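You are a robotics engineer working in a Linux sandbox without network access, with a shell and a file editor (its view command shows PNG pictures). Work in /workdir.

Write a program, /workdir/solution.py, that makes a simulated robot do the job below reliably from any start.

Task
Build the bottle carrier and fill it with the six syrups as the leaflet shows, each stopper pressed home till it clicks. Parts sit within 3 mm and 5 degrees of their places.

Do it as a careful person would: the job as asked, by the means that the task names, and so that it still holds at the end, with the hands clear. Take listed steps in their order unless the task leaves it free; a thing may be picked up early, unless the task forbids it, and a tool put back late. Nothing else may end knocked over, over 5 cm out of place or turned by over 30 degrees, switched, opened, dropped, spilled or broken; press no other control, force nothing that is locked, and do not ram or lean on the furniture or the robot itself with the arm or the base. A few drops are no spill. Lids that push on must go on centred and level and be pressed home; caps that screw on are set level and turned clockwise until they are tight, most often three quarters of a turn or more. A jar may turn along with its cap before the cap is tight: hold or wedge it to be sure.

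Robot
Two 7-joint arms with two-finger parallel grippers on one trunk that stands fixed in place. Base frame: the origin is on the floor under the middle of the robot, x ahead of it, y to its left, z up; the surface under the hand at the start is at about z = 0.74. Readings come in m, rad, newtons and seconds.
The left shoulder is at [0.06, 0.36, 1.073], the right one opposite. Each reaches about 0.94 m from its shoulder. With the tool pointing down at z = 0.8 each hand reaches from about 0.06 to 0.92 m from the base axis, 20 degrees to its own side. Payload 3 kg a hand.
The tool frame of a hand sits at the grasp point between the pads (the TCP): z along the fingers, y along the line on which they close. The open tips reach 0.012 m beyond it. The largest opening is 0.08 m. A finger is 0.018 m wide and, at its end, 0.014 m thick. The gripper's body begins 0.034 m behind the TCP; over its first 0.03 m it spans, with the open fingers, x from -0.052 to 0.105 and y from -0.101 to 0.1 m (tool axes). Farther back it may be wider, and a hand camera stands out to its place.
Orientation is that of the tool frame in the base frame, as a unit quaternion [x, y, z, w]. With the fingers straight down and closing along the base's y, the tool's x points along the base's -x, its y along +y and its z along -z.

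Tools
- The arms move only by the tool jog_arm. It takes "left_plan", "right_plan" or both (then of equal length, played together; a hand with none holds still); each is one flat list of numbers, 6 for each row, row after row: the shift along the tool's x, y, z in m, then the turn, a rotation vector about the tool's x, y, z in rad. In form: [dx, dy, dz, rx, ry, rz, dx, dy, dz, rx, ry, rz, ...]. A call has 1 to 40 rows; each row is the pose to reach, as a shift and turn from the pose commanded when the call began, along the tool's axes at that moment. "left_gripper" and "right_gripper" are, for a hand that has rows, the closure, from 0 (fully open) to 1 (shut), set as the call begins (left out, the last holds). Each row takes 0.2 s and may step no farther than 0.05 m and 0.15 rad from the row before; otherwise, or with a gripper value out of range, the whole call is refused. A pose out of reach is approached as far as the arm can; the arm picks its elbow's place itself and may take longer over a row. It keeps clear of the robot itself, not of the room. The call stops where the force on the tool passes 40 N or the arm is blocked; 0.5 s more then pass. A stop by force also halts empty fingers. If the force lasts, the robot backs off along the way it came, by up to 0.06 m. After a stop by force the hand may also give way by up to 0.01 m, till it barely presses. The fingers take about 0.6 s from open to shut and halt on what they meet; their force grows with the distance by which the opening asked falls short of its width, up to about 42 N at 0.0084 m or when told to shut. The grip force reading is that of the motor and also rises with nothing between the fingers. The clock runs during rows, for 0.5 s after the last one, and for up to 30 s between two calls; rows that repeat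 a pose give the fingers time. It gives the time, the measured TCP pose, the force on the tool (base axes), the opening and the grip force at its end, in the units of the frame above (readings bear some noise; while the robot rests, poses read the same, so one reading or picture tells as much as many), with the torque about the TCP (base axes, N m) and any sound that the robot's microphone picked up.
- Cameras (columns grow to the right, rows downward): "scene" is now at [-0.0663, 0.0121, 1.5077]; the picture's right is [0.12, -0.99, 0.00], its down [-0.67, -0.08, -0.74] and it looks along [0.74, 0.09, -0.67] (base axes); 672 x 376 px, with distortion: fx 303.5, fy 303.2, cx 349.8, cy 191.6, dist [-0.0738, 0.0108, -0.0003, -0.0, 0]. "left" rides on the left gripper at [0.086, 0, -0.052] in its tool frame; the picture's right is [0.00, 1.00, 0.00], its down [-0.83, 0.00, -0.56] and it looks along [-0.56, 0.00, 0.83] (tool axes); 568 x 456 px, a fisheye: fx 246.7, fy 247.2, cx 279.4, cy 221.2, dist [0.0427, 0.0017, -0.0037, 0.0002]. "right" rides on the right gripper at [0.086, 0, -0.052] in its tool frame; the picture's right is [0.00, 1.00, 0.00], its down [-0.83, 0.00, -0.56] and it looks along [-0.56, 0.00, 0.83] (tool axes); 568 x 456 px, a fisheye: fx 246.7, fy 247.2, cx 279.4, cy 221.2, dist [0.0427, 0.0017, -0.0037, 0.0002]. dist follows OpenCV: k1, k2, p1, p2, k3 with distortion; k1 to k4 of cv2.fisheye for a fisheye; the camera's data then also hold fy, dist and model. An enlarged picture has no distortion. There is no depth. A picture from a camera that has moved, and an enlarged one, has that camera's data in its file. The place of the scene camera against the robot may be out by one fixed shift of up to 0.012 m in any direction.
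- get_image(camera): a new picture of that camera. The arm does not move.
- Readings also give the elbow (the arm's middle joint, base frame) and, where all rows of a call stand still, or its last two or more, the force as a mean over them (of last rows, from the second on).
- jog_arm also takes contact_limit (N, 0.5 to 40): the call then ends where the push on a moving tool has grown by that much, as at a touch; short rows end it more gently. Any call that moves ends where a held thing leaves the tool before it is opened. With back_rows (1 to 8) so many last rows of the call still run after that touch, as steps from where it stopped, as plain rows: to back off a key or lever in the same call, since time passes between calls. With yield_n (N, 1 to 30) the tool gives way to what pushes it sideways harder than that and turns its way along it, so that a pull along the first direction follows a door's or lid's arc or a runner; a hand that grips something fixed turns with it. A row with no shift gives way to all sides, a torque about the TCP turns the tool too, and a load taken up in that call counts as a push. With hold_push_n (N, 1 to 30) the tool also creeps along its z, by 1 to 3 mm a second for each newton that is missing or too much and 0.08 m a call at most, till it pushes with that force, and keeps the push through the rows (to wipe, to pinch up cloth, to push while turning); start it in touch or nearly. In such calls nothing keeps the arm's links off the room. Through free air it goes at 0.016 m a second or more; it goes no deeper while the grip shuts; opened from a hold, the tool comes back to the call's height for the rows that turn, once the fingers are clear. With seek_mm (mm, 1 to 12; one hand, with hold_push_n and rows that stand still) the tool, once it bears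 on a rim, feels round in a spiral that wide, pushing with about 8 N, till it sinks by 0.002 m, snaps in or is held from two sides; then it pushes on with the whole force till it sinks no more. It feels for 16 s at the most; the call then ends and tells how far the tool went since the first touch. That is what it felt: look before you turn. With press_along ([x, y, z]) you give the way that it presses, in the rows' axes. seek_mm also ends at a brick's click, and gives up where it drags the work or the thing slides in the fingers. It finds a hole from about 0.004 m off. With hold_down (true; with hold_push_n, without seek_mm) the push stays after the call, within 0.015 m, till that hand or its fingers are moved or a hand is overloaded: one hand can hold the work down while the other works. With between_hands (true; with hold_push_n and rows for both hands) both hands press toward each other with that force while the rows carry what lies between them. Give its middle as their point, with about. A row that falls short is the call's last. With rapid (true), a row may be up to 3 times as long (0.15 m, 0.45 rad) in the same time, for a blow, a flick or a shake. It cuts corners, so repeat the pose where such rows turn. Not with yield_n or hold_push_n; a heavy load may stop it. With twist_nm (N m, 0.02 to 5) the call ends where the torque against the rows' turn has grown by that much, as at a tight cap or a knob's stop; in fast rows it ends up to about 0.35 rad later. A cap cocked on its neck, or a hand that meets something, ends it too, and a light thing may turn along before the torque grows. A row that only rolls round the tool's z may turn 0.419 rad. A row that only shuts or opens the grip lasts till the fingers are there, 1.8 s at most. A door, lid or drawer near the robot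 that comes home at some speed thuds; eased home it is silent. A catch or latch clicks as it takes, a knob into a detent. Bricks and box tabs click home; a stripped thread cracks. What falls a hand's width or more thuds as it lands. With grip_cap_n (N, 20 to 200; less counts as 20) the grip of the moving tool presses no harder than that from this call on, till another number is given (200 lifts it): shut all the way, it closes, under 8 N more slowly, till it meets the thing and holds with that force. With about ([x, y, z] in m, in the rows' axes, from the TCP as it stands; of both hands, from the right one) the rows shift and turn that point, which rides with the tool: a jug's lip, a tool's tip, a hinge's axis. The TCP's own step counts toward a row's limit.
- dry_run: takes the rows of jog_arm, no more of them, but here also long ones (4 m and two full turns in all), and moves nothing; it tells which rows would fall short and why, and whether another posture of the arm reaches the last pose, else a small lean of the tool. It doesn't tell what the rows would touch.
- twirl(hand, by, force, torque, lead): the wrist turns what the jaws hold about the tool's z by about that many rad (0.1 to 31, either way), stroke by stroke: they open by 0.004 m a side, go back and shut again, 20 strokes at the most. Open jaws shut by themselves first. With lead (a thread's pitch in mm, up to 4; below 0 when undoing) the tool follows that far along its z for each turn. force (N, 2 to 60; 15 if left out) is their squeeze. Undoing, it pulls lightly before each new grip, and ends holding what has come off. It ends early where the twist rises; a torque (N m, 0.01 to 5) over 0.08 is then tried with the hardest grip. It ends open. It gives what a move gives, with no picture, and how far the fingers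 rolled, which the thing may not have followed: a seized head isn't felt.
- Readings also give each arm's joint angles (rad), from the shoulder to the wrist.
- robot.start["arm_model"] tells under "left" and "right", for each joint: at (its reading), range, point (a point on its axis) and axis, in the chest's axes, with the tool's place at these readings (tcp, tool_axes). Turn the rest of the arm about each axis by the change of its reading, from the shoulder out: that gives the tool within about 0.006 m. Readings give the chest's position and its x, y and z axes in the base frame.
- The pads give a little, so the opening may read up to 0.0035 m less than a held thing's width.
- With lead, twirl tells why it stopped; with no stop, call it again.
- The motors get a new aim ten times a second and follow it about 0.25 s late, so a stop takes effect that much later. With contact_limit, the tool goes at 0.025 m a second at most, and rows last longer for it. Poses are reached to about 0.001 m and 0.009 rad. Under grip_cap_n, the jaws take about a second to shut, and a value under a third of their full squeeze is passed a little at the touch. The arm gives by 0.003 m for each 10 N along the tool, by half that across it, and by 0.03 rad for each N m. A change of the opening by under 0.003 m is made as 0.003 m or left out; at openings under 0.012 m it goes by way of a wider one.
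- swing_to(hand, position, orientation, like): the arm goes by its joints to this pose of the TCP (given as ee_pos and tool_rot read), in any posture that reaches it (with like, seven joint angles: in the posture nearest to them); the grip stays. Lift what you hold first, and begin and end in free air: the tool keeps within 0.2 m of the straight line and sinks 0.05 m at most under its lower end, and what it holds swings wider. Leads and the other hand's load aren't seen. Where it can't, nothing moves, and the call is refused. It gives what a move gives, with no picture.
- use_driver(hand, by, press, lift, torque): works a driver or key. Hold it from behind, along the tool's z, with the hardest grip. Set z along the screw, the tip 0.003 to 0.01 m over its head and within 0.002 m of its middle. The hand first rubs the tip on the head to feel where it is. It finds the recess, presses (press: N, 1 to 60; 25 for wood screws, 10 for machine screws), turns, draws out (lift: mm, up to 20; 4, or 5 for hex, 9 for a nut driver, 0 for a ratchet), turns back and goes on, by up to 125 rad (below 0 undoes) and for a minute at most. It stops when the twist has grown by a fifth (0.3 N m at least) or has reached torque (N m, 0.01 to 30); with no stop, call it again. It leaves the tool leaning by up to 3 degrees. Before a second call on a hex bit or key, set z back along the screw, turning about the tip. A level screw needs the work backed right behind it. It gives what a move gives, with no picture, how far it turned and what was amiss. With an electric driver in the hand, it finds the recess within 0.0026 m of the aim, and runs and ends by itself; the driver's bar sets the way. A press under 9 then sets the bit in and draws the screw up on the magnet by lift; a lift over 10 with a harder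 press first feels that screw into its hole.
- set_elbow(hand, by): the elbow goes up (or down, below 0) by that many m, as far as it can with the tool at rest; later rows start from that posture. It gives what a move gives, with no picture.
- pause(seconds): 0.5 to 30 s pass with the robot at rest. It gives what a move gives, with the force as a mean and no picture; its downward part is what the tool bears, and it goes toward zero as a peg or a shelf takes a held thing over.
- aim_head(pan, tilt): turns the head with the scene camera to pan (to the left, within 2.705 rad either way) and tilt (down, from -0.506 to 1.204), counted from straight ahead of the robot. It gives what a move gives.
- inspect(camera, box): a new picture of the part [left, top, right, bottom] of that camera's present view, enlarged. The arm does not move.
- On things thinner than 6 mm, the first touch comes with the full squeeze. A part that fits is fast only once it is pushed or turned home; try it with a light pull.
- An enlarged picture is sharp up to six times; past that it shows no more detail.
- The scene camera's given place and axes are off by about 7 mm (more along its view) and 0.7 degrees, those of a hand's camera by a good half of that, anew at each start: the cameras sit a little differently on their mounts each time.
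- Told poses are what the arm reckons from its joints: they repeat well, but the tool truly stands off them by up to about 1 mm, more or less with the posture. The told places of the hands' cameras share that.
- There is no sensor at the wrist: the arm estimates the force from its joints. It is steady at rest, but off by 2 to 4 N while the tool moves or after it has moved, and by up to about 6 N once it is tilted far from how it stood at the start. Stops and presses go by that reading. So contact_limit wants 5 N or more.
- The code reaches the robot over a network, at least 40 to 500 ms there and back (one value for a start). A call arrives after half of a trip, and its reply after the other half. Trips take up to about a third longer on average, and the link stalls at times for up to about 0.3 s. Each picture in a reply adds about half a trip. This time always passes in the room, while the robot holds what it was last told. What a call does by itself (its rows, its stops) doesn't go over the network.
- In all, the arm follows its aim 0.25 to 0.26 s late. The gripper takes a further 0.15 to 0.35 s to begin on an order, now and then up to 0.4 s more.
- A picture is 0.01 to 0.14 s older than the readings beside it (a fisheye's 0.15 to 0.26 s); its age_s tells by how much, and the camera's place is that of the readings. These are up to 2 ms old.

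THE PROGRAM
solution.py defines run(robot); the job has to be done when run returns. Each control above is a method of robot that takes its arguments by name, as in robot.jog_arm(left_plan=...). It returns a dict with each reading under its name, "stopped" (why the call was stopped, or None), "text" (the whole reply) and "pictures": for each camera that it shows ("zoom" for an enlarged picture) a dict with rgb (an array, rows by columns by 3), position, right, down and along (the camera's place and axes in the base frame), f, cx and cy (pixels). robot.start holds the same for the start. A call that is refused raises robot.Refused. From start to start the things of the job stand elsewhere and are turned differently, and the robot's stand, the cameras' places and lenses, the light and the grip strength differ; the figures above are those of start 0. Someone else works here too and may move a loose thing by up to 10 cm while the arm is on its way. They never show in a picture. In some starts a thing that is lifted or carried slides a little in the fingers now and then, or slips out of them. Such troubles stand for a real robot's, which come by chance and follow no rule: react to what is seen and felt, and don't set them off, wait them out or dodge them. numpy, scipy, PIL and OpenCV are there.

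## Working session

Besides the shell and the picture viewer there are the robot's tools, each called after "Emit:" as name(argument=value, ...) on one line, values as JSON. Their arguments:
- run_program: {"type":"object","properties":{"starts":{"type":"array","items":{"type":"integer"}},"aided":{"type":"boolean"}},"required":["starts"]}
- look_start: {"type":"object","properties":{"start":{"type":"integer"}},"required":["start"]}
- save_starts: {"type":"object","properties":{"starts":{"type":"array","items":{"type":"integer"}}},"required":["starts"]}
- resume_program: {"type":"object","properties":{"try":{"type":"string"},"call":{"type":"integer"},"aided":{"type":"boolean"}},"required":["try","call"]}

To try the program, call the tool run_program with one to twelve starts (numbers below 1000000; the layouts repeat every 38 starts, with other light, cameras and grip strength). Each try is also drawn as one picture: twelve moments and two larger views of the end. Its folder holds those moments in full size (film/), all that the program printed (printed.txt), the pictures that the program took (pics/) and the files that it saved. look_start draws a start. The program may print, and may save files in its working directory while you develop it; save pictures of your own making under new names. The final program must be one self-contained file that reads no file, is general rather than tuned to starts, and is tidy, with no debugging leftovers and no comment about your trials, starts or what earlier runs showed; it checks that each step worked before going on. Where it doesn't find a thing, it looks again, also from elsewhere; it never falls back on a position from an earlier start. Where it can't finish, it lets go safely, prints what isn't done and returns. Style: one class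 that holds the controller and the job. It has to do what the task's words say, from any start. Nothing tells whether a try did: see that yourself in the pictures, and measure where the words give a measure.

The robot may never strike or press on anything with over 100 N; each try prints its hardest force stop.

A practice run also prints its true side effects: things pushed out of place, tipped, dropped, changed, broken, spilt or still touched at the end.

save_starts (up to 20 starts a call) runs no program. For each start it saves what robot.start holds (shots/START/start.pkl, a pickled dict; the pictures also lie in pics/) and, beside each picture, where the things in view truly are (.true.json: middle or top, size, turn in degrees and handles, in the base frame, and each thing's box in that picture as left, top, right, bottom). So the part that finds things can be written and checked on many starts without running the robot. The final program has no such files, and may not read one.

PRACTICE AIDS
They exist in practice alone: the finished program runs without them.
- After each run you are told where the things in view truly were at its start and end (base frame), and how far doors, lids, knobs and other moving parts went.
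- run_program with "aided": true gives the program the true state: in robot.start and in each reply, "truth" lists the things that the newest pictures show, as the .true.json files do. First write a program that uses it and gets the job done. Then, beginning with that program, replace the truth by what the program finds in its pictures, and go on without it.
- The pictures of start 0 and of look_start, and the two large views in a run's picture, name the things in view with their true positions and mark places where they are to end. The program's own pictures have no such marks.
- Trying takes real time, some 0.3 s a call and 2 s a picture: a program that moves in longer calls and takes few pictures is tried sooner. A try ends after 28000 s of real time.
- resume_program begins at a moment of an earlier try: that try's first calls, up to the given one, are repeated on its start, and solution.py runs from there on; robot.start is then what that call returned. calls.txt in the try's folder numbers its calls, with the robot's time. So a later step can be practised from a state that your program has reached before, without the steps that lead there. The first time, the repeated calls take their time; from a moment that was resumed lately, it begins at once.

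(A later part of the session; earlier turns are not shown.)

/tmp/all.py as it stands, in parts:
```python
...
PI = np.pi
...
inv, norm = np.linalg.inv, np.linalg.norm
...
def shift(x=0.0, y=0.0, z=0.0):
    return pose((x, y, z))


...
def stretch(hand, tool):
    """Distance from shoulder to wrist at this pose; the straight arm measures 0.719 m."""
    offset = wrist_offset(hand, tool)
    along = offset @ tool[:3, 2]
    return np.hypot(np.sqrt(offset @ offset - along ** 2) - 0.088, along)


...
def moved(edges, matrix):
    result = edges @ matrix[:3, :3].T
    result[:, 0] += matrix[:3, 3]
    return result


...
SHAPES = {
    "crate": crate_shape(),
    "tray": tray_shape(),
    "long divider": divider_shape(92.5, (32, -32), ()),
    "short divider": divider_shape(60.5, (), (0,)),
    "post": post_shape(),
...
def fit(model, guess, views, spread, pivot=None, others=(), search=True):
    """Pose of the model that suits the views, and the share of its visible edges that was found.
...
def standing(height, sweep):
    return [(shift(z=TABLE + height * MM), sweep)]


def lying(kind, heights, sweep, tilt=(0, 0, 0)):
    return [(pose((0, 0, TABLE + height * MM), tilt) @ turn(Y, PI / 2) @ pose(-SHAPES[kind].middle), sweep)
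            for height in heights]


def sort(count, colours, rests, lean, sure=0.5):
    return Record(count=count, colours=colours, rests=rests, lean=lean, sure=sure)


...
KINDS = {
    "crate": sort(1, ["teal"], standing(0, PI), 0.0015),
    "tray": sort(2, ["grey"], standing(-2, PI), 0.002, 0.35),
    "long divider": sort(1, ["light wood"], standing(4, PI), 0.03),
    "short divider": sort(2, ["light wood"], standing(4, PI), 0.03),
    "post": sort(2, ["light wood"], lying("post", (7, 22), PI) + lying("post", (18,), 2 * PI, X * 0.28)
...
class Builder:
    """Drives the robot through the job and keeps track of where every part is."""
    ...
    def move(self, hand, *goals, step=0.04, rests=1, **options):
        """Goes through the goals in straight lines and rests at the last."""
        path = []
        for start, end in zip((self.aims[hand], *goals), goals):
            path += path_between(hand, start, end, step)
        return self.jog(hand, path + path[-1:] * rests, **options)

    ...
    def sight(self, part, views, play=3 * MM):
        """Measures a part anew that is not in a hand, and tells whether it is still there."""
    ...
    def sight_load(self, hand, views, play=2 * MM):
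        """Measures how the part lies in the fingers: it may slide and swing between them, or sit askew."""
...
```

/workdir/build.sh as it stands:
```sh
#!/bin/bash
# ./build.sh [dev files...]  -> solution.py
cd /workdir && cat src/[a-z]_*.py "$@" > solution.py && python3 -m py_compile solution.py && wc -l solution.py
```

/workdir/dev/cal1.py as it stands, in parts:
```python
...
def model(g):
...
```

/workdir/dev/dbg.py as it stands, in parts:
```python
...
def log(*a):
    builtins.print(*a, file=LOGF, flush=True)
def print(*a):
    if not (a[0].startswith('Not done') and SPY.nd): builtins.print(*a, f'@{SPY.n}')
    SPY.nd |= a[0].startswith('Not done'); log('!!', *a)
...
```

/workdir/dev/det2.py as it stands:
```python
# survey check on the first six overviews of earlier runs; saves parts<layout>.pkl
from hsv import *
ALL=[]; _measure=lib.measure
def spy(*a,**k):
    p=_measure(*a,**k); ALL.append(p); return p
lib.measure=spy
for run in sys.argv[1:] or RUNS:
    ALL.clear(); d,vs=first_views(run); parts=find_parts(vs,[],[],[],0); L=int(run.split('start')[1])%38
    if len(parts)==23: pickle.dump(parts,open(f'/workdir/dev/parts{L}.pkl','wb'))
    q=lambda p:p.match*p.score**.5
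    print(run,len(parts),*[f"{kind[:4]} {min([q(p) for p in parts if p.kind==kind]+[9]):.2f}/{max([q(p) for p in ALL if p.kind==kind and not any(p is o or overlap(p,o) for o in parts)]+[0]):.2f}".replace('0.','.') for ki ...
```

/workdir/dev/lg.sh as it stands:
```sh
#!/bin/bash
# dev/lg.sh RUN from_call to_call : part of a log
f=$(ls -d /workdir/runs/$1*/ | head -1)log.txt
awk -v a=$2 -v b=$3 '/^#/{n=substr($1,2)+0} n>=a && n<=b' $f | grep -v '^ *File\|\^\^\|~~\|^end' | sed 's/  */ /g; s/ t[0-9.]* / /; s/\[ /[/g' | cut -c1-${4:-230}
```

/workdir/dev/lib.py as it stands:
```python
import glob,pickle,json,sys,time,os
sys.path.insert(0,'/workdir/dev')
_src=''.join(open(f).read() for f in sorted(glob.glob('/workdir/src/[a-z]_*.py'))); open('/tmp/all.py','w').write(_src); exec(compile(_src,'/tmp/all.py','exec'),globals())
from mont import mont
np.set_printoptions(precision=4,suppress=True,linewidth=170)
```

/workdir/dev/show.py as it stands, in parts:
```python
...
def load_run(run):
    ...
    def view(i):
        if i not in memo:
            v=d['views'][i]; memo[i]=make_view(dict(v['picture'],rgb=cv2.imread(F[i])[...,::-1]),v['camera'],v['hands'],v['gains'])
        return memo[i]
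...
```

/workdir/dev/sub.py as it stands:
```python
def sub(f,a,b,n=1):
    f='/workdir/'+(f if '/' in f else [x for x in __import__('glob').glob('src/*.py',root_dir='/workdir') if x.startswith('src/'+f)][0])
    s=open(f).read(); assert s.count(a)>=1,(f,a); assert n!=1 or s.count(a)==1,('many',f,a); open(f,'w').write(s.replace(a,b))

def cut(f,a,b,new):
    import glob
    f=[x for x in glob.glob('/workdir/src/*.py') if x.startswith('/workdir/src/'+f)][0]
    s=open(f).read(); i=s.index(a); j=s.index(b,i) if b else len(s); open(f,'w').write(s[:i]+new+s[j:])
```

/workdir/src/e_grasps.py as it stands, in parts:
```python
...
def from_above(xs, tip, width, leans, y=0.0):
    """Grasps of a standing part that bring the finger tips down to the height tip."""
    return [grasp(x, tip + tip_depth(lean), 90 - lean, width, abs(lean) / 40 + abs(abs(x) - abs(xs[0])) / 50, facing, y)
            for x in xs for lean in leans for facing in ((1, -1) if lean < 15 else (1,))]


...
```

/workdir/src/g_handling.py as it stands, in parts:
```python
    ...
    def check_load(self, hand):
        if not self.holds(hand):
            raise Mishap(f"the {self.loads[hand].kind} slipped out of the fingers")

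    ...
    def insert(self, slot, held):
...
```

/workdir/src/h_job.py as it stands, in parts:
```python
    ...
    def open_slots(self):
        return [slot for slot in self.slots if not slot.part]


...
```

```bash
cd /workdir/dev && head -2 ../runs/023_start0/log.txt | cut -c1-300; python3 - <<'EOF'
import sys; sys.path.insert(0,'/workdir/dev')
from sub import sub,cut
sub('e','stretch(hand, tool) > 0.697','stretch(hand, tool) > 0.713')
sub('e','np.inf if twist > 2.7 else','np.inf if twist > 2.85 else')
EOF
(python3 reach.py 13:0.78:0.16 13:0.8:0.19 0:0.8:0.19 10:0.8:0.19 12:0.8:-0.03 15:0.8:-0.03 3:0.8:0.08 > /tmp/r1.txt 2>&1 &) ; python3 reach.py 13:0.72:0.19 2:0.72:0.19 4:0.8:-0.03 14:0.8:0.19 9:0.8:0.19 11:0.8:0.19 7:0.8:0.19; sleep 15; cat /tmp/r1.txt
```

```text
[[-2.86234, 2.86234], [-1.72788, 1.72788], [-2.86234, 2.86234], [0.10472, 3.03687], [-2.86234, 2.86234], [-0.57596, 3.12414], [-3.64774, 2.07694]]
#1 t2.2 r n8 [0.5195 -0.4803 1.0994] F[1.5 0.1 -0.3] g80.1/0.0 
13:0.72:0.19 cr0.0/90 lo0.9/78 sh0.8/68 sh0.8/68 bo0.0/90 bo0.1/90 bo0.0/90 bo0.0/90 bo0.0/90 bo0.3/80 st0.0/90 st0.0/90 st0.0/90 st0.0/90 st0.3/90 st0.9/70 po1.1/14 po3.1/0 pe3.1/0 pe1.9/27 ro0.0/16 852s/391/e36/19s
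     q2:17@post16 fore:44@stopper14 hand:8@peg17 sw-:-6@post16 sw+:-86@post16
2:0.72:0.19 cr0.0/90 lo0.8/78 sh0.8/68 sh0.8/68 bo0.0/90 bo0.0/90 bo0.0/90 bo0.0/90 bo0.0/90 bo0.3/80 st0.0/90 st0.0/90 st0.0/90 st0.0/90 st0.1/90 st0.5/78 po5.1/-24 po3.3/0 pe3.2/0 pe1.9/27 ro0.0/16 884s/406/e37/18s
     q2:19@post16 fore:50@stopper14 hand:8@peg17 sw-:-6@post16 sw+:-85@post16
4:0.8:-0.03 cr0.9/78 lo0.4/78 sh0.3/78 sh0.7/78 bo0.4/80 bo0.9/72 bo0.2/90 bo0.0/90 bo0.0/90 bo0.9/72 st0.4/78 st0.0/90 st0.3/90 st0.8/78 st1.5/54 XXX no stopper can be reached 524s/245/e16/9s
     fore:43@stopper12 hand:14@long divider0 sw-:-13@long divider0 sw+:-58@0
14:0.8:0.19 cr0.0/90 lo1.9/78 sh1.2/58 sh2.3/58 bo0.0/90 bo1.0/72 bo0.0/90 bo0.1/90 bo0.0/90 bo1.7/72 st0.0/90 st0.0/90 st0.0/90 st0.4/78 st1.2/62 st2.8/46 po6.8/-12 po3.8/-12 pe3.1/0 pe1.9/27 ro0.4/16 924s/423/e39/18s
     q2:7@post16 fore:43@stopper14 hand:8@peg17 sw-:-8@peg17 sw+:-91@post16
9:0.8:0.19 cr0.0/90 lo2.9/78 sh1.2/58 XXX no short divider can be reached 122s/58/e6/2s
     fore:113@0 hand:11@long divider0 sw-:24@short divider1 sw+:-65@long divider0
11:0.8:0.19 cr1.4/78 lo2.7/78 sh1.4/68 XXX no short divider can be reached 128s/59/e5/2s
     fore:126@long divider0 hand:12@long divider0 sw-:-6@long divider0 sw+:-69@0
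7:0.8:0.19 cr0.1/90 lo2.7/78 sh1.9/58 sh2.9/58 bo0.0/90 bo0.9/72 bo0.0/90 bo0.2/90 bo0.0/90 bo1.8/72 st0.0/90 st0.0/90 st0.0/90 st0.7/78 st1.2/62 st2.7/46 po6.4/-12 po3.8/-24 pe3.2/0 pe1.9/27 ro0.0/16 936s/424/e38/19s
     q2:16@stopper14 fore:16@stopper14 hand:8@peg17 sw-:-3@peg17 sw+:-75@post15
13:0.78:0.16 cr0.4/90 lo1.2/78 sh0.7/78 sh1.5/58 bo0.0/90 bo0.7/72 bo0.0/90 bo0.0/90 bo0.0/90 bo1.0/72 st0.0/90 st0.0/90 st0.0/90 st0.3/78 st1.0/62 st2.2/46 po1.1/14 po3.4/-12 pe3.1/0 pe1.9/27 ro0.6/16 887s/401/e42/20s
     q2:10@post16 fore:42@stopper14 hand:7@rod19 sw-:-0@post16 sw+:-90@post16
13:0.8:0.19 cr0.7/78 lo2.7/78 sh1.3/58 sh2.7/58 bo0.0/90 bo1.1/72 bo0.0/90 bo0.2/90 bo0.0/90 bo1.7/72 st0.0/90 st0.0/90 st0.0/90 st0.5/78 st1.4/62 st3.1/46 po1.1/14 po3.8/-24 pe3.1/0 pe1.9/27 ro0.6/16 882s/393/e31/19s
     q2:9@stopper14 fore:36@stopper14 hand:7@rod19 sw-:-8@peg17 sw+:-72@peg18
0:0.8:0.19 cr0.4/90 lo2.1/78 sh1.2/58 sh2.7/58 bo0.0/90 bo1.0/72 bo0.0/90 bo0.2/90 bo0.0/90 bo1.7/72 st0.0/90 st0.0/90 st0.0/90 st0.4/78 st1.1/62 st2.6/46 po1.1/14 po3.9/-24 pe3.2/0 pe1.9/27 ro0.6/16 886s/396/e35/19s
     q2:16@stopper14 fore:43@stopper14 hand:7@rod19 sw-:-30@long divider0 sw+:-73@peg18
10:0.8:0.19 cr0.0/90 lo2.2/78 sh1.2/58 sh2.7/58 bo0.0/90 bo0.9/72 bo0.0/90 bo0.0/90 bo0.0/90 bo1.4/72 st0.0/90 st0.0/90 st0.5/78 st0.4/78 st1.1/62 st2.6/46 po6.9/-24 po3.3/0 pe3.2/0 pe1.9/27 ro0.3/16 955s/434/e45/20s
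     q2:15@stopper14 fore:47@peg17 hand:8@peg17 sw-:-7@peg17 sw+:-73@peg18
12:0.8:-0.03 cr0.2/90 lo0.5/78 sh0.4/78 sh1.1/68 bo0.4/80 bo0.8/72 bo0.2/90 bo0.0/90 bo0.0/90 bo0.8/72 st0.4/78 st0.0/90 st0.2/90 st0.9/78 st1.4/62 XXX no stopper can be reached 528s/242/e15/10s
     fore:40@stopper12 hand:13@stopper12 sw-:20@short divider1 sw+:-58@long divider0
15:0.8:-0.03 cr1.8/68 lo0.5/78 sh0.4/78 sh1.0/68 bo0.4/80 bo0.9/72 bo0.2/90 bo0.0/90 bo0.0/90 bo0.7/80 st0.4/78 st0.0/90 st0.2/90 st0.8/70 st1.5/62 XXX no stopper can be reached 526s/243/e13/10s
     fore:40@stopper12 hand:12@0 sw-:20@short divider1 sw+:-57@long divider0
```

```bash
cd /workdir/dev && (WHY=1 python3 reach.py 4:0.8:-0.03 > /tmp/r1.txt &); WHY=1 python3 reach.py 9:0.8:0.19 4:0.787:0.0 | cut -c1-250; cat /tmp/r1.txt | cut -c1-200
```

```text
9:0.8:0.19 part [882.13  17.37 744.74] [ 2.8 -9.1 37.4]
 grasp [-26.      0.     60.609] 78 0.98   pick st0.757 tw1.9 arminf fing4.0 body15.0 fore40   goal st0.657 tw1.6 arm0.2 fing4.0 body15.0 fore40
 grasp [-26.      0.     60.609] 78 -0.98   pick st0.757 tw-1.2 arminf fing4.0 body15.0 fore40   goal st0.657 tw-1.5 arm0.2 fing4.0 body15.0 fore40
 grasp [-26.       0.      61.4977] 68 0.93   pick st0.733 tw1.9 arminf fing4.0 body15.0 fore40   goal st0.636 tw1.6 arm0.1 fing4.0 body15.0 fore40
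 grasp [-26.       0.      61.9459] 58 0.85   pick st0.714 tw1.9 arminf fing4.0 body15.0 fore40   goal st0.621 tw1.6 arm0.1 fing4.0 body15.0 fore40
 grasp [26.     0.    60.609] 78 0.98   pick st0.804 tw2.0 arminf fing4.0 body15.0 fore40   goal st0.696 tw1.7 arm1.3 fing4.0 body15.0 fore40
 grasp [26.     0.    60.609] 78 -0.98   pick st0.804 tw-1.2 arminf fing4.0 body15.0 fore40   goal st0.696 tw-1.5 arm1.3 fing4.0 body15.0 fore40
 grasp [26.      0.     61.4977] 68 0.93   pick st0.780 tw1.9 arminf fing4.0 body13.2 fore40   goal st0.675 tw1.6 arm0.6 fing4.0 body13.2 fore40
 grasp [26.      0.     61.9459] 58 0.85   pick st0.761 tw1.9 arminf fing4.0 body2.1 fore40   goal st0.658 tw1.6 arm0.2 fing4.0 body2.1 fore40
cr0.0/90 lo2.9/78 sh1.2/58 XXX no short divider can be reached 122s/58/e6/3s
     fore:113@0 hand:11@long divider0 sw-:24@short divider1 sw+:-65@long divider0
4:0.787:0.0 cr0.4/78 lo0.4/78 sh0.3/78 sh0.5/78 bo0.3/80 bo0.7/72 bo0.0/90 bo0.0/90 bo0.0/90 bo0.6/80 st0.3/78 st0.0/90 st0.0/90 st0.4/78 st1.1/62 st2.9/46 po6.3/-12 po5.0/-24 pe3.1/0 pe1.9/27 ro0.0/16 916s/426/e41/21s
     q2:22@stopper14 fore:29@stopper14 hand:8@peg17 sw-:-14@long divider0 sw+:-73@post15
4:0.8:-0.03 part [928.9  163.08 745.17] [0.4 8.9 0. ]
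 grasp [ 0.   0.  27.5] 90 1.0   pick st0.810 tw-2.1 arminf fing4.0 body15.0 fore40   goal st0.575 tw0.1 arm0.0 fing4.0 body15.0 fore40
 grasp [ 0.   0.  27.5] 90 -1.0   pick st0.810 tw1.0 arminf fing4.0 body15.0 fore40   goal st0.575 tw0.1 arm0.0 fing4.0 body15.0 fore40
 grasp [ 0.     0.    29.109] 78 0.98   pick st0.773 tw-2.5 arminf fing4.0 body15.0 fore36   goal st0.611 tw0.1 arm0.0 fing4.0 body15.0 fore40
 grasp [ 0.     0.    29.109] 78 -0.98   pick st0.773 tw0.6 arminf fing4.0 body15.0 fore36   goal st0.543 tw0.0 arm0.0 fing4.0 body15.0 fore40
 grasp [ 0.      0.     29.8545] 70 0.94   pick st0.752 tw-2.5 arminf fing4.0 body15.0 fore37   goal st0.635 tw0.1 arm0.0 fing4.0 body15.0 fore40
 grasp [ 0.      0.     30.3206] 62 0.88   pick st0.735 tw-2.5 arminf fing4.0 body15.0 fore28   goal st0.628 tw-0.2 arm0.0 fing4.0 body15.0 fore40
 grasp [ 0.      0.     30.4983] 54 0.81   pick st0.723 tw-2.6 arminf fing4.0 body15.0 fore23   goal st0.595 tw-0.5 arm0.0 fing4.0 body9.8 fore40
 grasp [ 0.     0.    30.384] 46 0.72   pick st0.716 tw-2.6 arminf fing4.0 body15.0 fore26   goal st0.601 tw-0.5 arm0.0 fing4.0 body0.1 fore40
cr0.9/78 lo0.4/78 sh0.3/78 sh0.7/78 bo0.4/80 bo0.9/72 bo0.2/90 bo0.0/90 bo0.0/90 bo0.9/72 st0.4/78 st0.0/90 st0.3/90 st0.8/78 st1.5/54 XXX no stopper can be reached 524s/245/e16/13s
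     fore:43@stopper12 hand:14@long divider0 sw-:-13@long divider0 sw+:-58@0

     q2:8@stopper14 fore:28@stopper14 hand:6@peg18 sw-:-12@long divider0 sw+:-87@post16
```

```bash
cd /workdir && dev/lg.sh 022_start47 483 497 | cut -c1-200; echo; dev/lg.sh 022_start6 522 536 | cut -c1-200
```

```text
#483 l n5 [0.6792 -0.0821 1.0762] F[-2.3 0.7 -1.3] g49.8/36.1 {'g': 1.0}
#484 r n5 [0.6795 -0.1166 1.0] F[2.4 -0.2 1.6] g70.3/0.0 {'g': 0.12}
#485 r n5 [0.6793 -0.1773 1.0042] F[1.8 1.6 0.2] g70.3/0.0 
#486 r n14 [0.6036 -0.3217 1.0501] F[0.5 1.0 -0.9] g70.3/0.1 
#487 r n2 [0.6037 -0.3208 1.0905] F[0.3 -1.2 -1.1] g70.3/0.1 
#488 r swing_to 0.000 -> swivel 49 [0.6042, -0.3218, 1.0905] q[-1.566, 0.796, 1.644, 2.101, -0.016, 1.03, -0.74] 
#489 r n15 [0.5204 -0.4797 1.0992] F[1.4 1.1 1.2] g70.3/0.1 
#490 r set_elbow -0.042 -> swivel 42 [0.5201, -0.4802, 1.0991] q[-2.042, 0.693, 2.0, 2.213, -0.634, 1.323, 0.239] 
#491 r n2 [0.5199 -0.4799 1.0996] F[1.8 2.0 1.4] g70.3/0.0 
== insert @491 post 
#492 l n15 [0.6892 0.211 1.2054] F[-2.8 0.1 -2.3] g49.8/36.1 
#493 l set_elbow -0.035 -> swivel 44 [0.6895, 0.211, 1.2053] q[-1.127, 0.71, 1.424, 1.735, 0.571, 1.08, 1.496] 
#494 l n7 [0.6887 0.2112 1.0249] F[-1.5 2.3 -0.5] g49.8/35.7 
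 fit284 crate 0.54 d[1. 0.4 -0.3][0. 0. -0.]
 fit286 post in hand 0.78 d[-0.9 -0.1 -0.7][4. 2. 2.]
!! Trouble: the place of the post is not where it was.
== put_down @496 left
#497 l n15 [0.7014 0.2737 1.0991] F[-1.2 1.4 -2.5] g49.8/36.5 

#522 l n5 [0.677 -0.1191 1.0765] F[-0.9 -0.4 -0.2] g49.8/32.6 {'g': 1.0}
#523 r n5 [0.6777 -0.1642 0.9594] F[0.6 -0.3 0.7] g69.9/0.0 {'g': 0.12}
#524 r n4 [0.6776 -0.2239 0.9637] F[-0.2 0.6 -0.6] g69.9/0.1 
#525 r n14 [0.6023 -0.346 1.0291] F[0.3 1.6 -1.3] g69.9/0.1 
#526 r n2 [0.6025 -0.3459 1.0907] F[0.1 0.2 -1.3] g69.9/0.0 
#527 r swing_to 0.000 -> swivel 49 [0.6027, -0.3461, 1.0901] q[-1.59, 0.798, 1.632, 2.075, -0.023, 1.082, -0.761] 
#528 r n15 [0.5192 -0.4801 1.099] F[-1.2 1.9 -0.3] g69.9/0.0 
#529 r set_elbow -0.042 -> swivel 42 [0.5196, -0.4804, 1.0994] q[-2.054, 0.696, 2.009, 2.224, -0.641, 1.311, 0.253] 
#530 r n2 [0.5195 -0.4798 1.1005] F[-0.3 0.2 -1.0] g69.9/0.1 
== insert @530 post 
#531 l n15 [0.6859 0.1628 1.206] F[-0.3 -0.2 -0.9] g49.8/32.7 
#532 l set_elbow -0.041 -> swivel 42 [0.6867, 0.1632, 1.2059] q[-1.056, 0.682, 1.424, 1.758, 0.602, 0.997, 1.511] 
#533 l n8 [0.6869 0.1631 1.0253] F[-0.7 -0.8 -0.6] g49.8/32.9 
 fit290 crate 0.40 d[2.5 -0.3 0.7][0. 0. 0.]
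 fit292 post in hand 0.91 d[-5.4 -0. 0.2][-2. -76. -1.]
!! Trouble: the place of the post is not where it was.
== put_down @535 left
#536 l n20 [0.742 0.2348 1.0384] F[-0.6 0.6 -1.5] g49.8/32.6 
```

```bash
cd /workdir && python3 - <<'EOF'
import sys; sys.path.insert(0,'/workdir/dev')
from sub import sub,cut
sub('e','from_above((-26, 26), 47, 6, (12, 22, 32))','from_above((-26, 26, -44, 44), 47, 6, (12, 22, 32))')
EOF
cat dev/fits.py; cd dev; python3 fits.py 022_start47 2 600 284 && cp /tmp/a.png /tmp/b.png;  python3 fits.py 022_start6 2 600 290; python3 -c "
import cv2,numpy as np
a,b=cv2.imread('/tmp/b.png'),cv2.imread('/tmp/a.png'); cv2.imwrite('/tmp/a.png',np.vstack([a,b]))"; grep -h "fit.* crate" ../runs/022_*/log.txt | awk '{print int($3*10)/10}' | sort | uniq -c
```

```text
# python3 dev/fits.py RUN cols size fit[,fit..] ... : overlays of the logged fits (groups share views)
from show import *
d,view=load_run(sys.argv[1]); ims=[]
for grp in sys.argv[4:]:
    fs=[d['fits'][int(i)] for i in grp.split(',')]
    for i in fs[0]['views'][-2:]:
        v=view(i); im=bgr(v)
        for f,col in zip(fs,((255,0,255),(0,255,255),(0,0,255))):
            _,px,_=visible_edges(SHAPES[f['kind']],f['where'],v,[f['others']] if f['others'] is not None else [])
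            for a,b in px: cv2.circle(im,(int(round(a*16)),int(round(b*16))),16,col,-1,cv2.LINE_AA,4)
        cv2.putText(im,f"{grp} v{i}",(3,16),0,0.6,(255,255,0),1); ims.append(im)
mont(ims,int(sys.argv[2]),int(sys.argv[3]))
    109 0
      1 0.4
      1 0.5
      2 0.6
     14 0.7
    142 0.8
    259 0.9
      8 1
```

View /tmp/a.png

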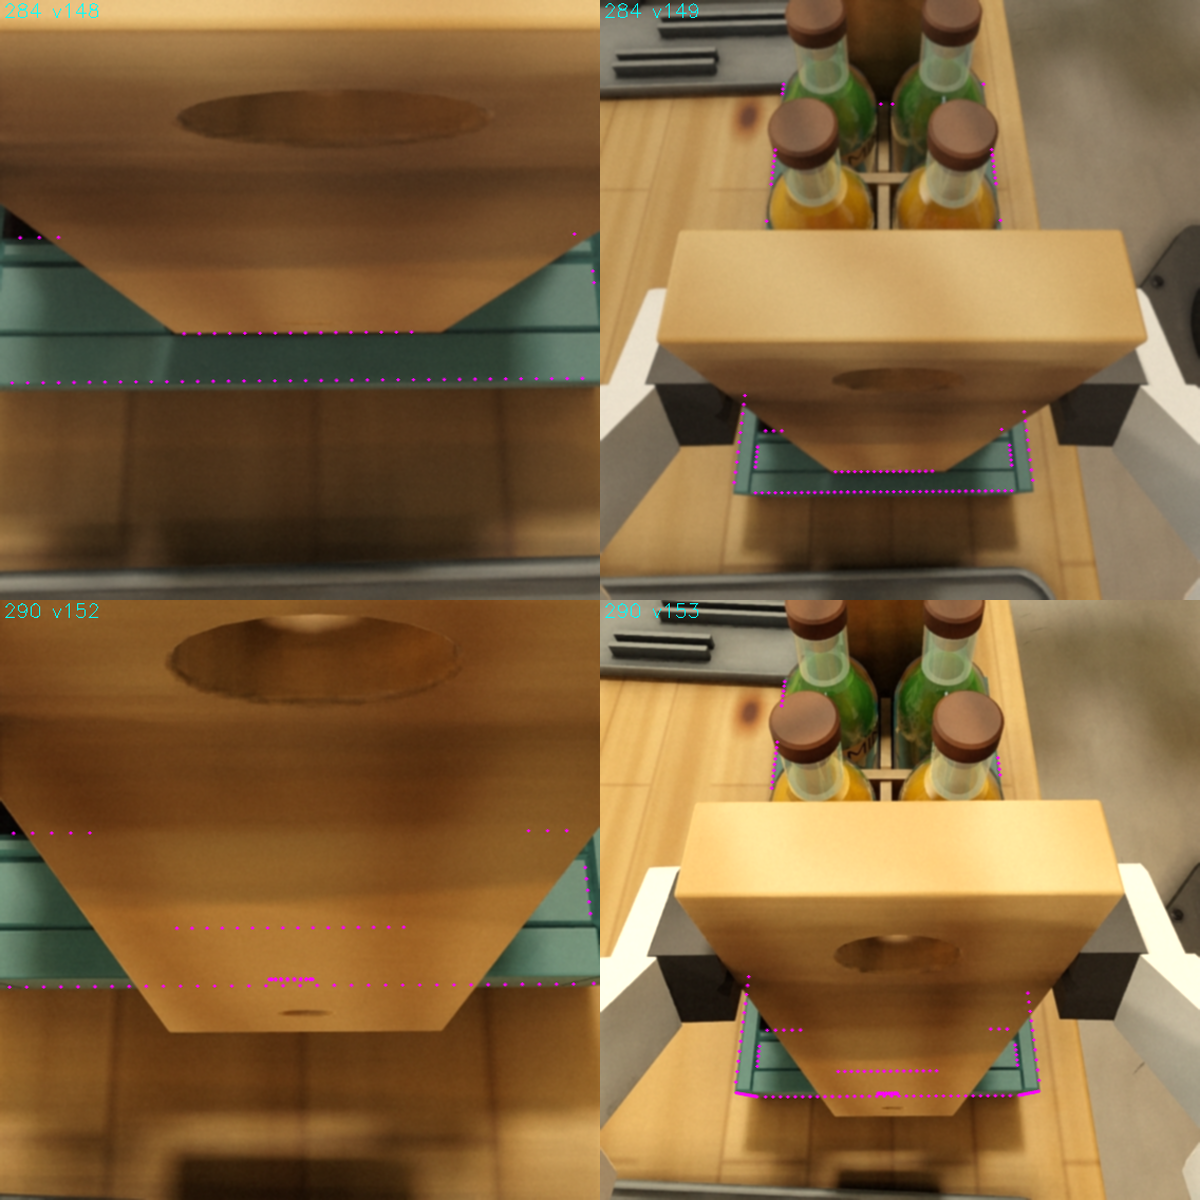

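```bash
cd /workdir/dev && python3 - <<'EOF'
import sys; sys.path.insert(0,'/workdir/dev')
from sub import sub,cut
sub('c','''    edges = moved(edges[(facing.max(1) > 0.02) & (model.creases | (facing.min(1) < 0.02))], where)
''','''    shown = facing.max(1) > 0.02 if model.creases else (facing.max(1) > 0.003) & (facing.min(1) < 0.003)
    edges = moved(edges[shown], where)
''')
sub('g','''        based = all([self.sight(base, views) for base in bases])
        return self.sight_load(hand, views, play) if self.loads[hand] else self.sight(part, views, play), based
''','''        seen = self.sight_load(hand, views, play) if self.loads[hand] else self.sight(part, views, play)
        return seen, all([self.sight(base, views) for base in bases])
''')
EOF
cat > refit.py <<'EOF'
from show import *
for run in sorted(glob.glob('/workdir/runs/022_*')):
    run=os.path.basename(run); d,view=load_run(run); out=[]
    for i,f in enumerate(d['fits']):
        if f['kind']=='crate' and f['pivot'] is None and f['spread'][0]>2e-3 and (f['share']<0.8 or i%23==0):
            w,s=fit(SHAPES['crate'],f['guess'],[view(j) for j in f['views']],f['spread'],None,[f['others']])
            out.append(f"{i}:{f['share']:.2f}>{s:.2f}({norm((w-f['where'])[:3,3])*1000:.1f})")
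    print(run,*out)
EOF
python3 refit.py
```

```text
022_start46 67:0.72>0.72(0.0) 74:0.77>0.77(0.0) 185:0.78>0.78(0.0) 321:0.65>0.65(0.0) 339:0.80>0.80(0.0) 380:0.77>0.77(0.0)
022_start47 138:0.85>0.85(0.0) 142:0.78>0.77(0.0) 276:0.86>0.86(0.0) 285:0.54>0.67(0.5) 299:0.86>0.86(0.0)
022_start49 138:0.91>0.91(0.0) 174:0.79>0.79(0.0) 178:0.77>0.77(0.0) 268:0.79>0.78(0.3) 276:0.90>0.90(0.0)
022_start5 138:0.93>0.93(0.0) 174:0.80>0.83(0.2) 178:0.74>0.75(0.9) 274:0.78>0.78(0.0) 291:0.64>0.63(0.6) 299:0.86>0.86(0.0) 322:0.98>0.98(0.0) 345:1.00>1.00(0.0)
022_start50 46:0.90>0.90(0.0) 69:0.95>0.95(0.0) 144:0.78>0.78(0.0) 322:0.82>0.82(0.0)
022_start51
022_start52 289:0.76>0.83(0.2)
022_start6 138:0.91>0.91(0.0) 274:0.78>0.78(0.0) 291:0.40>0.40(0.0) 322:0.97>0.97(0.0)
```

```bash
cd /workdir/runs && for f in 01[3-9]_*/log.txt 02*/log.txt; do t=$(grep -h '^!! Trouble' $f | cut -c13-75 | sort | uniq -c | tr '\n' ';' | sed 's/  */ /g'); n=$(grep -c '^== fill' $f); echo "${f%/*} fills=$n $t"; done
```

```text
013_start0 fills=0 
014_start0 fills=0  7 the place of the stopper is not where it was.; 1 the stopper is not in its place.;
014_start2 fills=0  7 the place of the stopper is not where it was.; 1 the stopper is not in its place.;
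014_start6 fills=0  7 the place of the stopper is not where it was.; 1 the stopper is not in its place.;
015_start0 fills=17  1 the post does not go in.; 7 there is no room to put the post down.;
015_start6 fills=19  1 the peg does not go in.; 1 the right hand was stopped: stopped in row 3 (right hand): the ; 6 there is no room to put the peg down.;
016_start6 fills=3 
017_start6 fills=3 
018_start6 fills=3 
019_start0 fills=27  8 the rod is not where it was.;
019_start10 fills=21  1 no post can be reached.;
019_start15 fills=21  1 the rod is not where it was.;
019_start3 fills=20 
020_start10 fills=4 
021_start1 fills=20 
021_start2 fills=20 
021_start4 fills=20 
021_start5 fills=10  3 no long divider can be reached.; 4 no short divider can be reached.; 1 the long divider is not where it was.;
021_start6 fills=17  1 the post does not go in.; 7 there is no room to put the post down.;
021_start7 fills=20 
022_start46 fills=22  2 the post slipped out of the fingers.;
022_start47 fills=21  1 the place of the post is not where it was.;
022_start49 fills=20 
022_start5 fills=20 
022_start50 fills=24  5 no peg can be reached.; 1 the right hand was stopped: stopped in row 3 (right hand): the ;
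022_start51 fills=5  5 no long divider can be reached.;
022_start52 fills=20 
022_start6 fills=21  1 the place of the post is not where it was.;
023_start0 fills=0 
```

```bash
cd /workdir/runs && grep -B7 -A1 '^!! Trouble' 022_start46/log.txt | cut -c1-220; grep -m1 -B9 -A6 'was stopped' 022_start50/log.txt | cut -c1-330; grep -l 'left the tool' */log.txt
```

```text
#476 t839.4 r set_elbow -0.025 -> swivel 41 [0.7651, -0.2543, 0.8179] q[-0.468, 1.072, 0.85, 1.44, -0.895, 1.045, 0.536] 
#477 t840.7 r n2 [0.7652 -0.2544 0.8185] F[-0.5 1.0 -0.5] g69.6/0.1 
   fit294 post 0.96 d[ 0. -0.1 0.3][16. 0. -0.]
#479 t842.5 r n1 [0.7654 -0.2548 0.7988] F[-0.9 0.2 -0.8] g59.6/0.1 {'g': 0.25}
#480 t845.0 r n9 [0.7657 -0.2544 0.7689] F[-1.0 1.0 0.6] g59.6/0.1 {'cl': 8}
#481 t847.1 r n5 [0.7658 -0.2544 0.769] F[-1.2 1.2 0.8] g49.3/34.5 {'g': 1.0}
#482 t849.0 r n5 [0.7654 -0.2545 0.7891] F[-0.1 -0.3 -1.6] g39.4/0.0  stopped in row 5 (right hand): the held thing left the tool
!! Trouble: the post slipped out of the fingers.
#483 t851.3 r n8 [0.765 -0.2545 1.0809] F[-2.3 -0.3 -2.0] g0.0/25.3 
--
#516 t922.2 r set_elbow -0.034 -> swivel 41 [0.7641, -0.2562, 0.8187] q[-0.473, 1.07, 0.855, 1.443, -0.902, 1.054, 0.527] 
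#517 t923.5 r n2 [0.7654 -0.2557 0.8188] F[-3.4 -0.6 -0.1] g70.0/0.1 
   fit296 post 0.92 d[ 0.4 -0.  0.1][25. -1. 0.]
#519 t925.3 r n1 [0.7655 -0.2552 0.7984] F[-2.2 -1.1 -1.1] g60.0/0.0 {'g': 0.25}
#520 t927.8 r n9 [0.7659 -0.256 0.7684] F[-0.8 -1.1 0.8] g60.0/0.1 {'cl': 8}
#521 t929.9 r n5 [0.7661 -0.2557 0.7688] F[0.0 0.7 0.1] g49.3/35.3 {'g': 1.0}
#522 t931.9 r n5 [0.7661 -0.2555 0.7882] F[-0.9 -0.9 -0.7] g24.9/0.0  stopped in row 5 (right hand): the held thing left the tool
!! Trouble: the post slipped out of the fingers.
#523 t934.2 r n8 [0.7652 -0.2556 1.0798] F[-0.1 0.1 -1.2] g0.0/24.6 
#129 t281.1 r n9 [0.686 -0.0774 0.8063] F[-1.1 -2.1 2.0] g16.0/0.0 {'cl': 8}
#130 t283.4 r n5 [0.686 -0.0774 0.8063] F[-1.1 -2.1 2.0] g6.1/29.5 {'g': 1.0}
#131 t285.2 r n5 [0.6858 -0.0777 0.8271] F[-0.8 -1.7 -0.7] g6.1/29.8 
== insert @131 short divider 
== watch @131 left
#132 t288.9 l n14 [0.5708 0.341 1.0735] F[-2.5 0.0 1.2] g79.4/0.1 {'g': 0.0}
#133 t290.4 l set_elbow 0.068 -> swivel 44 [0.571, 0.3408, 1.0743] q[-1.798, 0.719, 1.873, 2.313, -0.48, 0.908, -0.719] 
#134 t291.7 l n2 [0.5694 0.3406 1.0731] F[-1.8 -1.2 0.1] g79.4/0.1 
#135 t293.0 r n11 [0.686 -0.0773 0.8982] F[1.0 -0.2 1.2] g0.0/23.5  stopped in row 3 (right hand): the held thing left the tool
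!! Trouble: the right hand was stopped: stopped in row 3 (right hand): the held thing left the tool; the commanded pose is now the measured one.
#136 t294.1 l n1 [0.5693 0.3406 1.0794] F[-1.9 -1.3 -1.5] g79.4/0.0 
#137 t296.1 r n5 [0.6857 -0.0778 1.0801] F[-1.7 0.6 -0.5] g0.0/23.7 
== survey @137
#138 t299.2 r n11 [0.5198 -0.4807 1.1] F[-2.2 -1.5 0.7] g0.0/24.2 
#139 t300.6 r set_elbow 0.042 -> swivel 42 [0.5196, -0.4805, 1.0997] q[-2.04, 0.703, 2.0, 2.215, -0.648, 1.326, 0.253] 
#140 t301.9 r n2 [0.5205 -0.4794 1.0998] F[0.3 -1.9 0.4] g0.0/23.6 
015_start6/log.txt
022_start46/log.txt
022_start50/log.txt
```

```bash
cd /workdir/runs && grep  '^== pick.* post' 022_start46/log.txt | cut -c1-200; ../dev/lg.sh 022_start46 553 566 | cut -c1-160; grep -m1 -B6 -A3 'left the tool' 015_start6/log.txt | cut -c1-250; grep -h '^== pick.* post' 021_*/log.txt 022_*/log.txt | cut -c1-140
```

```text
== pick @447 right post cost 1.30 slope 14 [ -8.6   0.  205. ] [ 0.64 -0.44  0.76  0.01 -0.24  0.02] stretch 0.475
== pick @472 right post cost 3.04 slope 0 [ -6.8   0.  120. ] [ 0.77 -0.25  0.77 -0.03 -0.    0.05] stretch 0.634
== pick @513 right post cost 3.04 slope 0 [ -6.8   0.  120. ] [ 0.77 -0.26  0.77 -0.02  0.    0.06] stretch 0.634
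== pick @553 right post cost 3.04 slope 0 [ -6.8   0.  120. ] [ 0.77 -0.25  0.77 -0.02 -0.    0.08] stretch 0.634
#554 r n26 [0.751 -0.2782 0.8643] F[-1.3 -1.1 -0.5] g70.0/0.2 {'g': 0.12}
#555 r n5 [0.7661 -0.254 0.8189] F[-0.3 -0.9 -0.7] g70.0/0.0 {'g': 0.12}
#556 r set_elbow -0.033 -> swivel 42 [0.7665, -0.255, 0.8186] q[-0.476, 1.082, 0.867, 1.431, -0.916, 1.061, 0.515] 
#557 r n2 [0.7664 -0.2546 0.8184] F[-0.2 2.1 -0.5] g70.0/0.0 
 fit298 post 0.92 d[1. -0.4 0.1][8. -0. 0.]
#559 r n1 [0.766 -0.2545 0.7986] F[-1.3 0.1 0.3] g60.0/0.0 {'g': 0.25}
#560 r n9 [0.7667 -0.2545 0.7686] F[-1.1 -0.6 -0.1] g60.0/0.1 {'cl': 8}
#561 r n5 [0.7668 -0.2545 0.7686] F[-0.7 -0.4 -0.1] g49.4/35.3 {'g': 1.0}
#562 r n5 [0.7668 -0.2544 0.7888] F[-1.2 -0.3 -2.2] g49.4/35.3 
== hand_over @562 right 
#563 r n15 [0.7023 -0.1987 0.9001] F[1.2 -0.2 -0.4] g49.4/35.2 
#564 r set_elbow 0.099 -> swivel 45 [0.7018, -0.199, 0.8991] q[-0.798, 0.941, 1.052, 1.854, -0.141, 0.693, -0.714] 
#565 r n14 [0.6374 -0.1444 0.9805] F[1.6 0.0 -1.1] g49.4/35.0 
#566 r set_elbow 0.174 -> swivel 44 [0.6372, -0.1438, 0.9804] q[-0.935, 0.864, 1.152, 2.042, 0.895, 0.85, -2.234] 
#99 t177.5 r n5 [0.6899 -0.1198 0.8263] F[1.0 1.2 -3.3] g6.0/32.8 
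== insert @99 short divider 
== watch @99 left
#100 t180.9 l n14 [0.5643 0.2898 1.0726] F[1.2 0.4 -0.6] g79.8/0.1 {'g': 0.0}
#101 t182.1 l set_elbow 0.052 -> swivel 42 [0.564, 0.2897, 1.073] q[-1.728, 0.716, 1.895, 2.346, -0.515, 0.864, -0.602] 
#102 t183.2 l n2 [0.5643 0.2897 1.0731] F[0.7 -0.7 0.5] g79.8/0.1 
#103 t184.4 r n11 [0.6892 -0.1203 0.8965] F[-1.7 0.5 -2.2] g0.0/25.4  stopped in row 3 (right hand): the held thing left the tool
!! Trouble: the right hand was stopped: stopped in row 3 (right hand): the held thing left the tool; the commanded pose is now the measured one.
#104 t185.2 l n1 [0.5643 0.2901 1.0801] F[1.7 -1.1 0.0] g79.8/0.1 
#105 t186.9 r n5 [0.6887 -0.1208 1.0803] F[-1.1 0.6 -1.1] g0.0/25.8 
== pick @437 right post cost 6.02 slope 0 [ -6.8   0.  120. ] [ 0.77 -0.33  0.77  0.01  0.    0.03] stretch 0.628
== pick @500 right post cost 3.32 slope -12 [ -8.4   0.  120. ] [ 0.81 -0.42  0.77 -0.01 -0.21 -0.1 ] stretch 0.636
== pick @437 right post cost 6.03 slope 0 [ -6.8   0.  120. ] [ 0.77 -0.2   0.77 -0.    0.    0.05] stretch 0.646
== pick @497 right post cost 3.27 slope 0 [ -6.8   0.  120. ] [ 0.78 -0.33  0.77  0.19  0.01 -0.34] stretch 0.641
== pick @439 right post cost 6.01 slope 0 [ -6.8   0.  120. ] [ 0.76 -0.28  0.77 -0.   -0.    0.06] stretch 0.624
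== pick @502 right post cost 3.92 slope -12 [ -8.4   0.  120. ] [ 0.83 -0.39  0.77  0.3  -0.17  0.39] stretch 0.668
== pick @448 right post cost 6.33 slope -12 [ -8.4   0.  120. ] [ 0.82 -0.27  0.77 -0.   -0.21 -0.06] stretch 0.643
== pick @509 right post cost 5.31 slope -12 [-8.4  0.  80. ] [ 0.82 -0.4   0.77  0.26 -0.22 -0.15] stretch 0.651
== pick @458 right post cost 6.27 slope 0 [ -6.8   0.  120. ] [ 0.81 -0.35  0.77  0.01  0.   -0.06] stretch 0.665
== pick @520 right post cost 3.31 slope -12 [ -8.4   0.  120. ] [ 0.81 -0.27  0.77 -0.01 -0.21 -0.06] stretch 0.638
== pick @447 right post cost 1.30 slope 14 [ -8.6   0.  205. ] [ 0.64 -0.44  0.76  0.01 -0.24  0.02] stretch 0.475
== pick @472 right post cost 3.04 slope 0 [ -6.8   0.  120. ] [ 0.77 -0.25  0.77 -0.03 -0.    0.05] stretch 0.634
== pick @513 right post cost 3.04 slope 0 [ -6.8   0.  120. ] [ 0.77 -0.26  0.77 -0.02  0.    0.06] stretch 0.634
== pick @553 right post cost 3.04 slope 0 [ -6.8   0.  120. ] [ 0.77 -0.25  0.77 -0.02 -0.    0.08] stretch 0.634
== pick @433 right post cost 1.16 slope 20 [ -4.4   0.  195. ] [ 0.74 -0.29  0.77 -0.   -0.35 -0.01] stretch 0.553
== pick @460 right post cost 3.47 slope -12 [ -8.4   0.  120. ] [ 0.82 -0.21  0.77  0.   -0.21  0.04] stretch 0.659
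== pick @532 left post cost 0.39 slope 20 [ -4.4   0.  205. ] [ 0.71  0.34  0.76 -0.01 -0.35  0.  ] stretch 0.522
== pick @440 right post cost 1.16 slope 20 [ -9.2   0.  205. ] [ 0.66 -0.39  0.76 -0.04 -0.34 -0.14] stretch 0.477
== pick @467 right post cost 3.07 slope 0 [ -6.8   0.  120. ] [ 0.78 -0.22  0.77  0.01  0.   -0.01] stretch 0.651
== pick @438 right post cost 6.02 slope 0 [ -6.8   0.  120. ] [ 0.77 -0.23  0.77 -0.01  0.   -0.  ] stretch 0.641
== pick @498 right post cost 3.31 slope 0 [ -6.8   0.  120. ] [ 0.78 -0.34  0.77  0.21  0.   -0.07] stretch 0.637
== pick @551 right post cost 6.37 slope -12 [ -8.4   0.  120. ] [ 0.82 -0.22  0.77  0.   -0.21 -0.03] stretch 0.651
== pick @612 right post cost 3.89 slope -12 [ -8.4   0.  120. ] [ 0.84 -0.35  0.77  0.13 -0.2  -0.37] stretch 0.667
== pick @446 right post cost 6.38 slope -12 [ -8.4   0.  120. ] [ 0.82 -0.21  0.77  0.01 -0.21  0.05] stretch 0.652
== pick @508 right post cost 3.59 slope -12 [ -8.4   0.  120. ] [ 0.83 -0.38  0.76  0.07 -0.2  -0.4 ] stretch 0.653
== pick @438 right post cost 6.35 slope -12 [ -8.4   0.  120. ] [ 0.82 -0.27  0.77  0.01 -0.2  -0.06] stretch 0.644
== pick @499 right post cost 5.30 slope -12 [-8.4  0.  80. ] [ 0.82 -0.4   0.77  0.27 -0.22 -0.15] stretch 0.652
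== pick @568 left post cost 0.97 slope 20 [ -9.2   0.  205. ] [ 0.8   0.3   0.76 -0.41  0.02 -1.58] stretch 0.665
```

```bash
cd /workdir/dev && python3 - <<'EOF'
import sys; sys.path.insert(0,'/workdir/dev')
from sub import sub,cut
sub('d','''    "stopper": sort(6, ["dark wood"], standing(4, 0), 0.03),''','''    "stopper": sort(6, ["dark wood"], standing(4, 0) + lying("stopper", (16,), 2 * PI)
                    + lying("stopper", (15,), 2 * PI, Y * -0.35), 0.03),''')
sub('d','''    spin = play / norm(model.corners[0] - model.middle) * (KINDS[kind].rests[0][1] > 0)
''','''    spin = play / norm(model.corners[0] - model.middle) * (model.profile is None or abs(guess[2, 2]) < 0.7)
''')
EOF
cat > slip.py <<'EOF'
# injects a slip at the first lift for chosen slots
_pick = Builder.pick
SLIPPED = set(); RNG = np.random.default_rng(1)
def pick(self, plan):
    _pick(self, plan)
    n = len(self.slots) - len(self.open_slots()); hand = plan.hand
    if plan.part.kind != 'crate' and n in SLIPS and n not in SLIPPED:
        SLIPPED.add(n); up = RNG.uniform(0, 0.025)
        log('== INJECT', plan.part.kind, round(up, 3))
        self.move(hand, shift(z=up) @ self.aims[hand], step=0.01, rests=0)
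        try: self.move(hand, shift(z=0.03) @ self.aims[hand], step=0.005, gap=plan.part.width + 0.006)
        except Exception as e: log(e)
        self.move(hand, shift(z=0.03) @ self.aims[hand], gap=0, rests=4)
        self.check_load(hand)
Builder.pick = pick
SLIPS = {0, 1, 3, 9, 10, 11, 12, 13, 14, 15, 17, 18, 19}
EOF
cd .. && ./build.sh dev/dbg.py dev/slip.py && cd dev && python3 det2.py 022_start50 021_start7 022_start49
```

```text
1681 solution.py
022_start50 23 crat .70/.00 tray .51/.17 long .67/.39 shor .60/.45 post .78/.43 rod .72/.00 bott .68/.25 stop .60/.34 peg .63/.00
021_start7 23 crat .77/.00 tray .47/.16 long .70/.32 shor .63/.33 post .69/.43 rod .72/.27 bott .56/.28 stop .62/.33 peg .61/.46
022_start49 23 crat .79/.00 tray .56/.11 long .68/.41 shor .70/.46 post .74/.41 rod .71/.44 bott .61/.37 stop .62/.51 peg .61/.36
```

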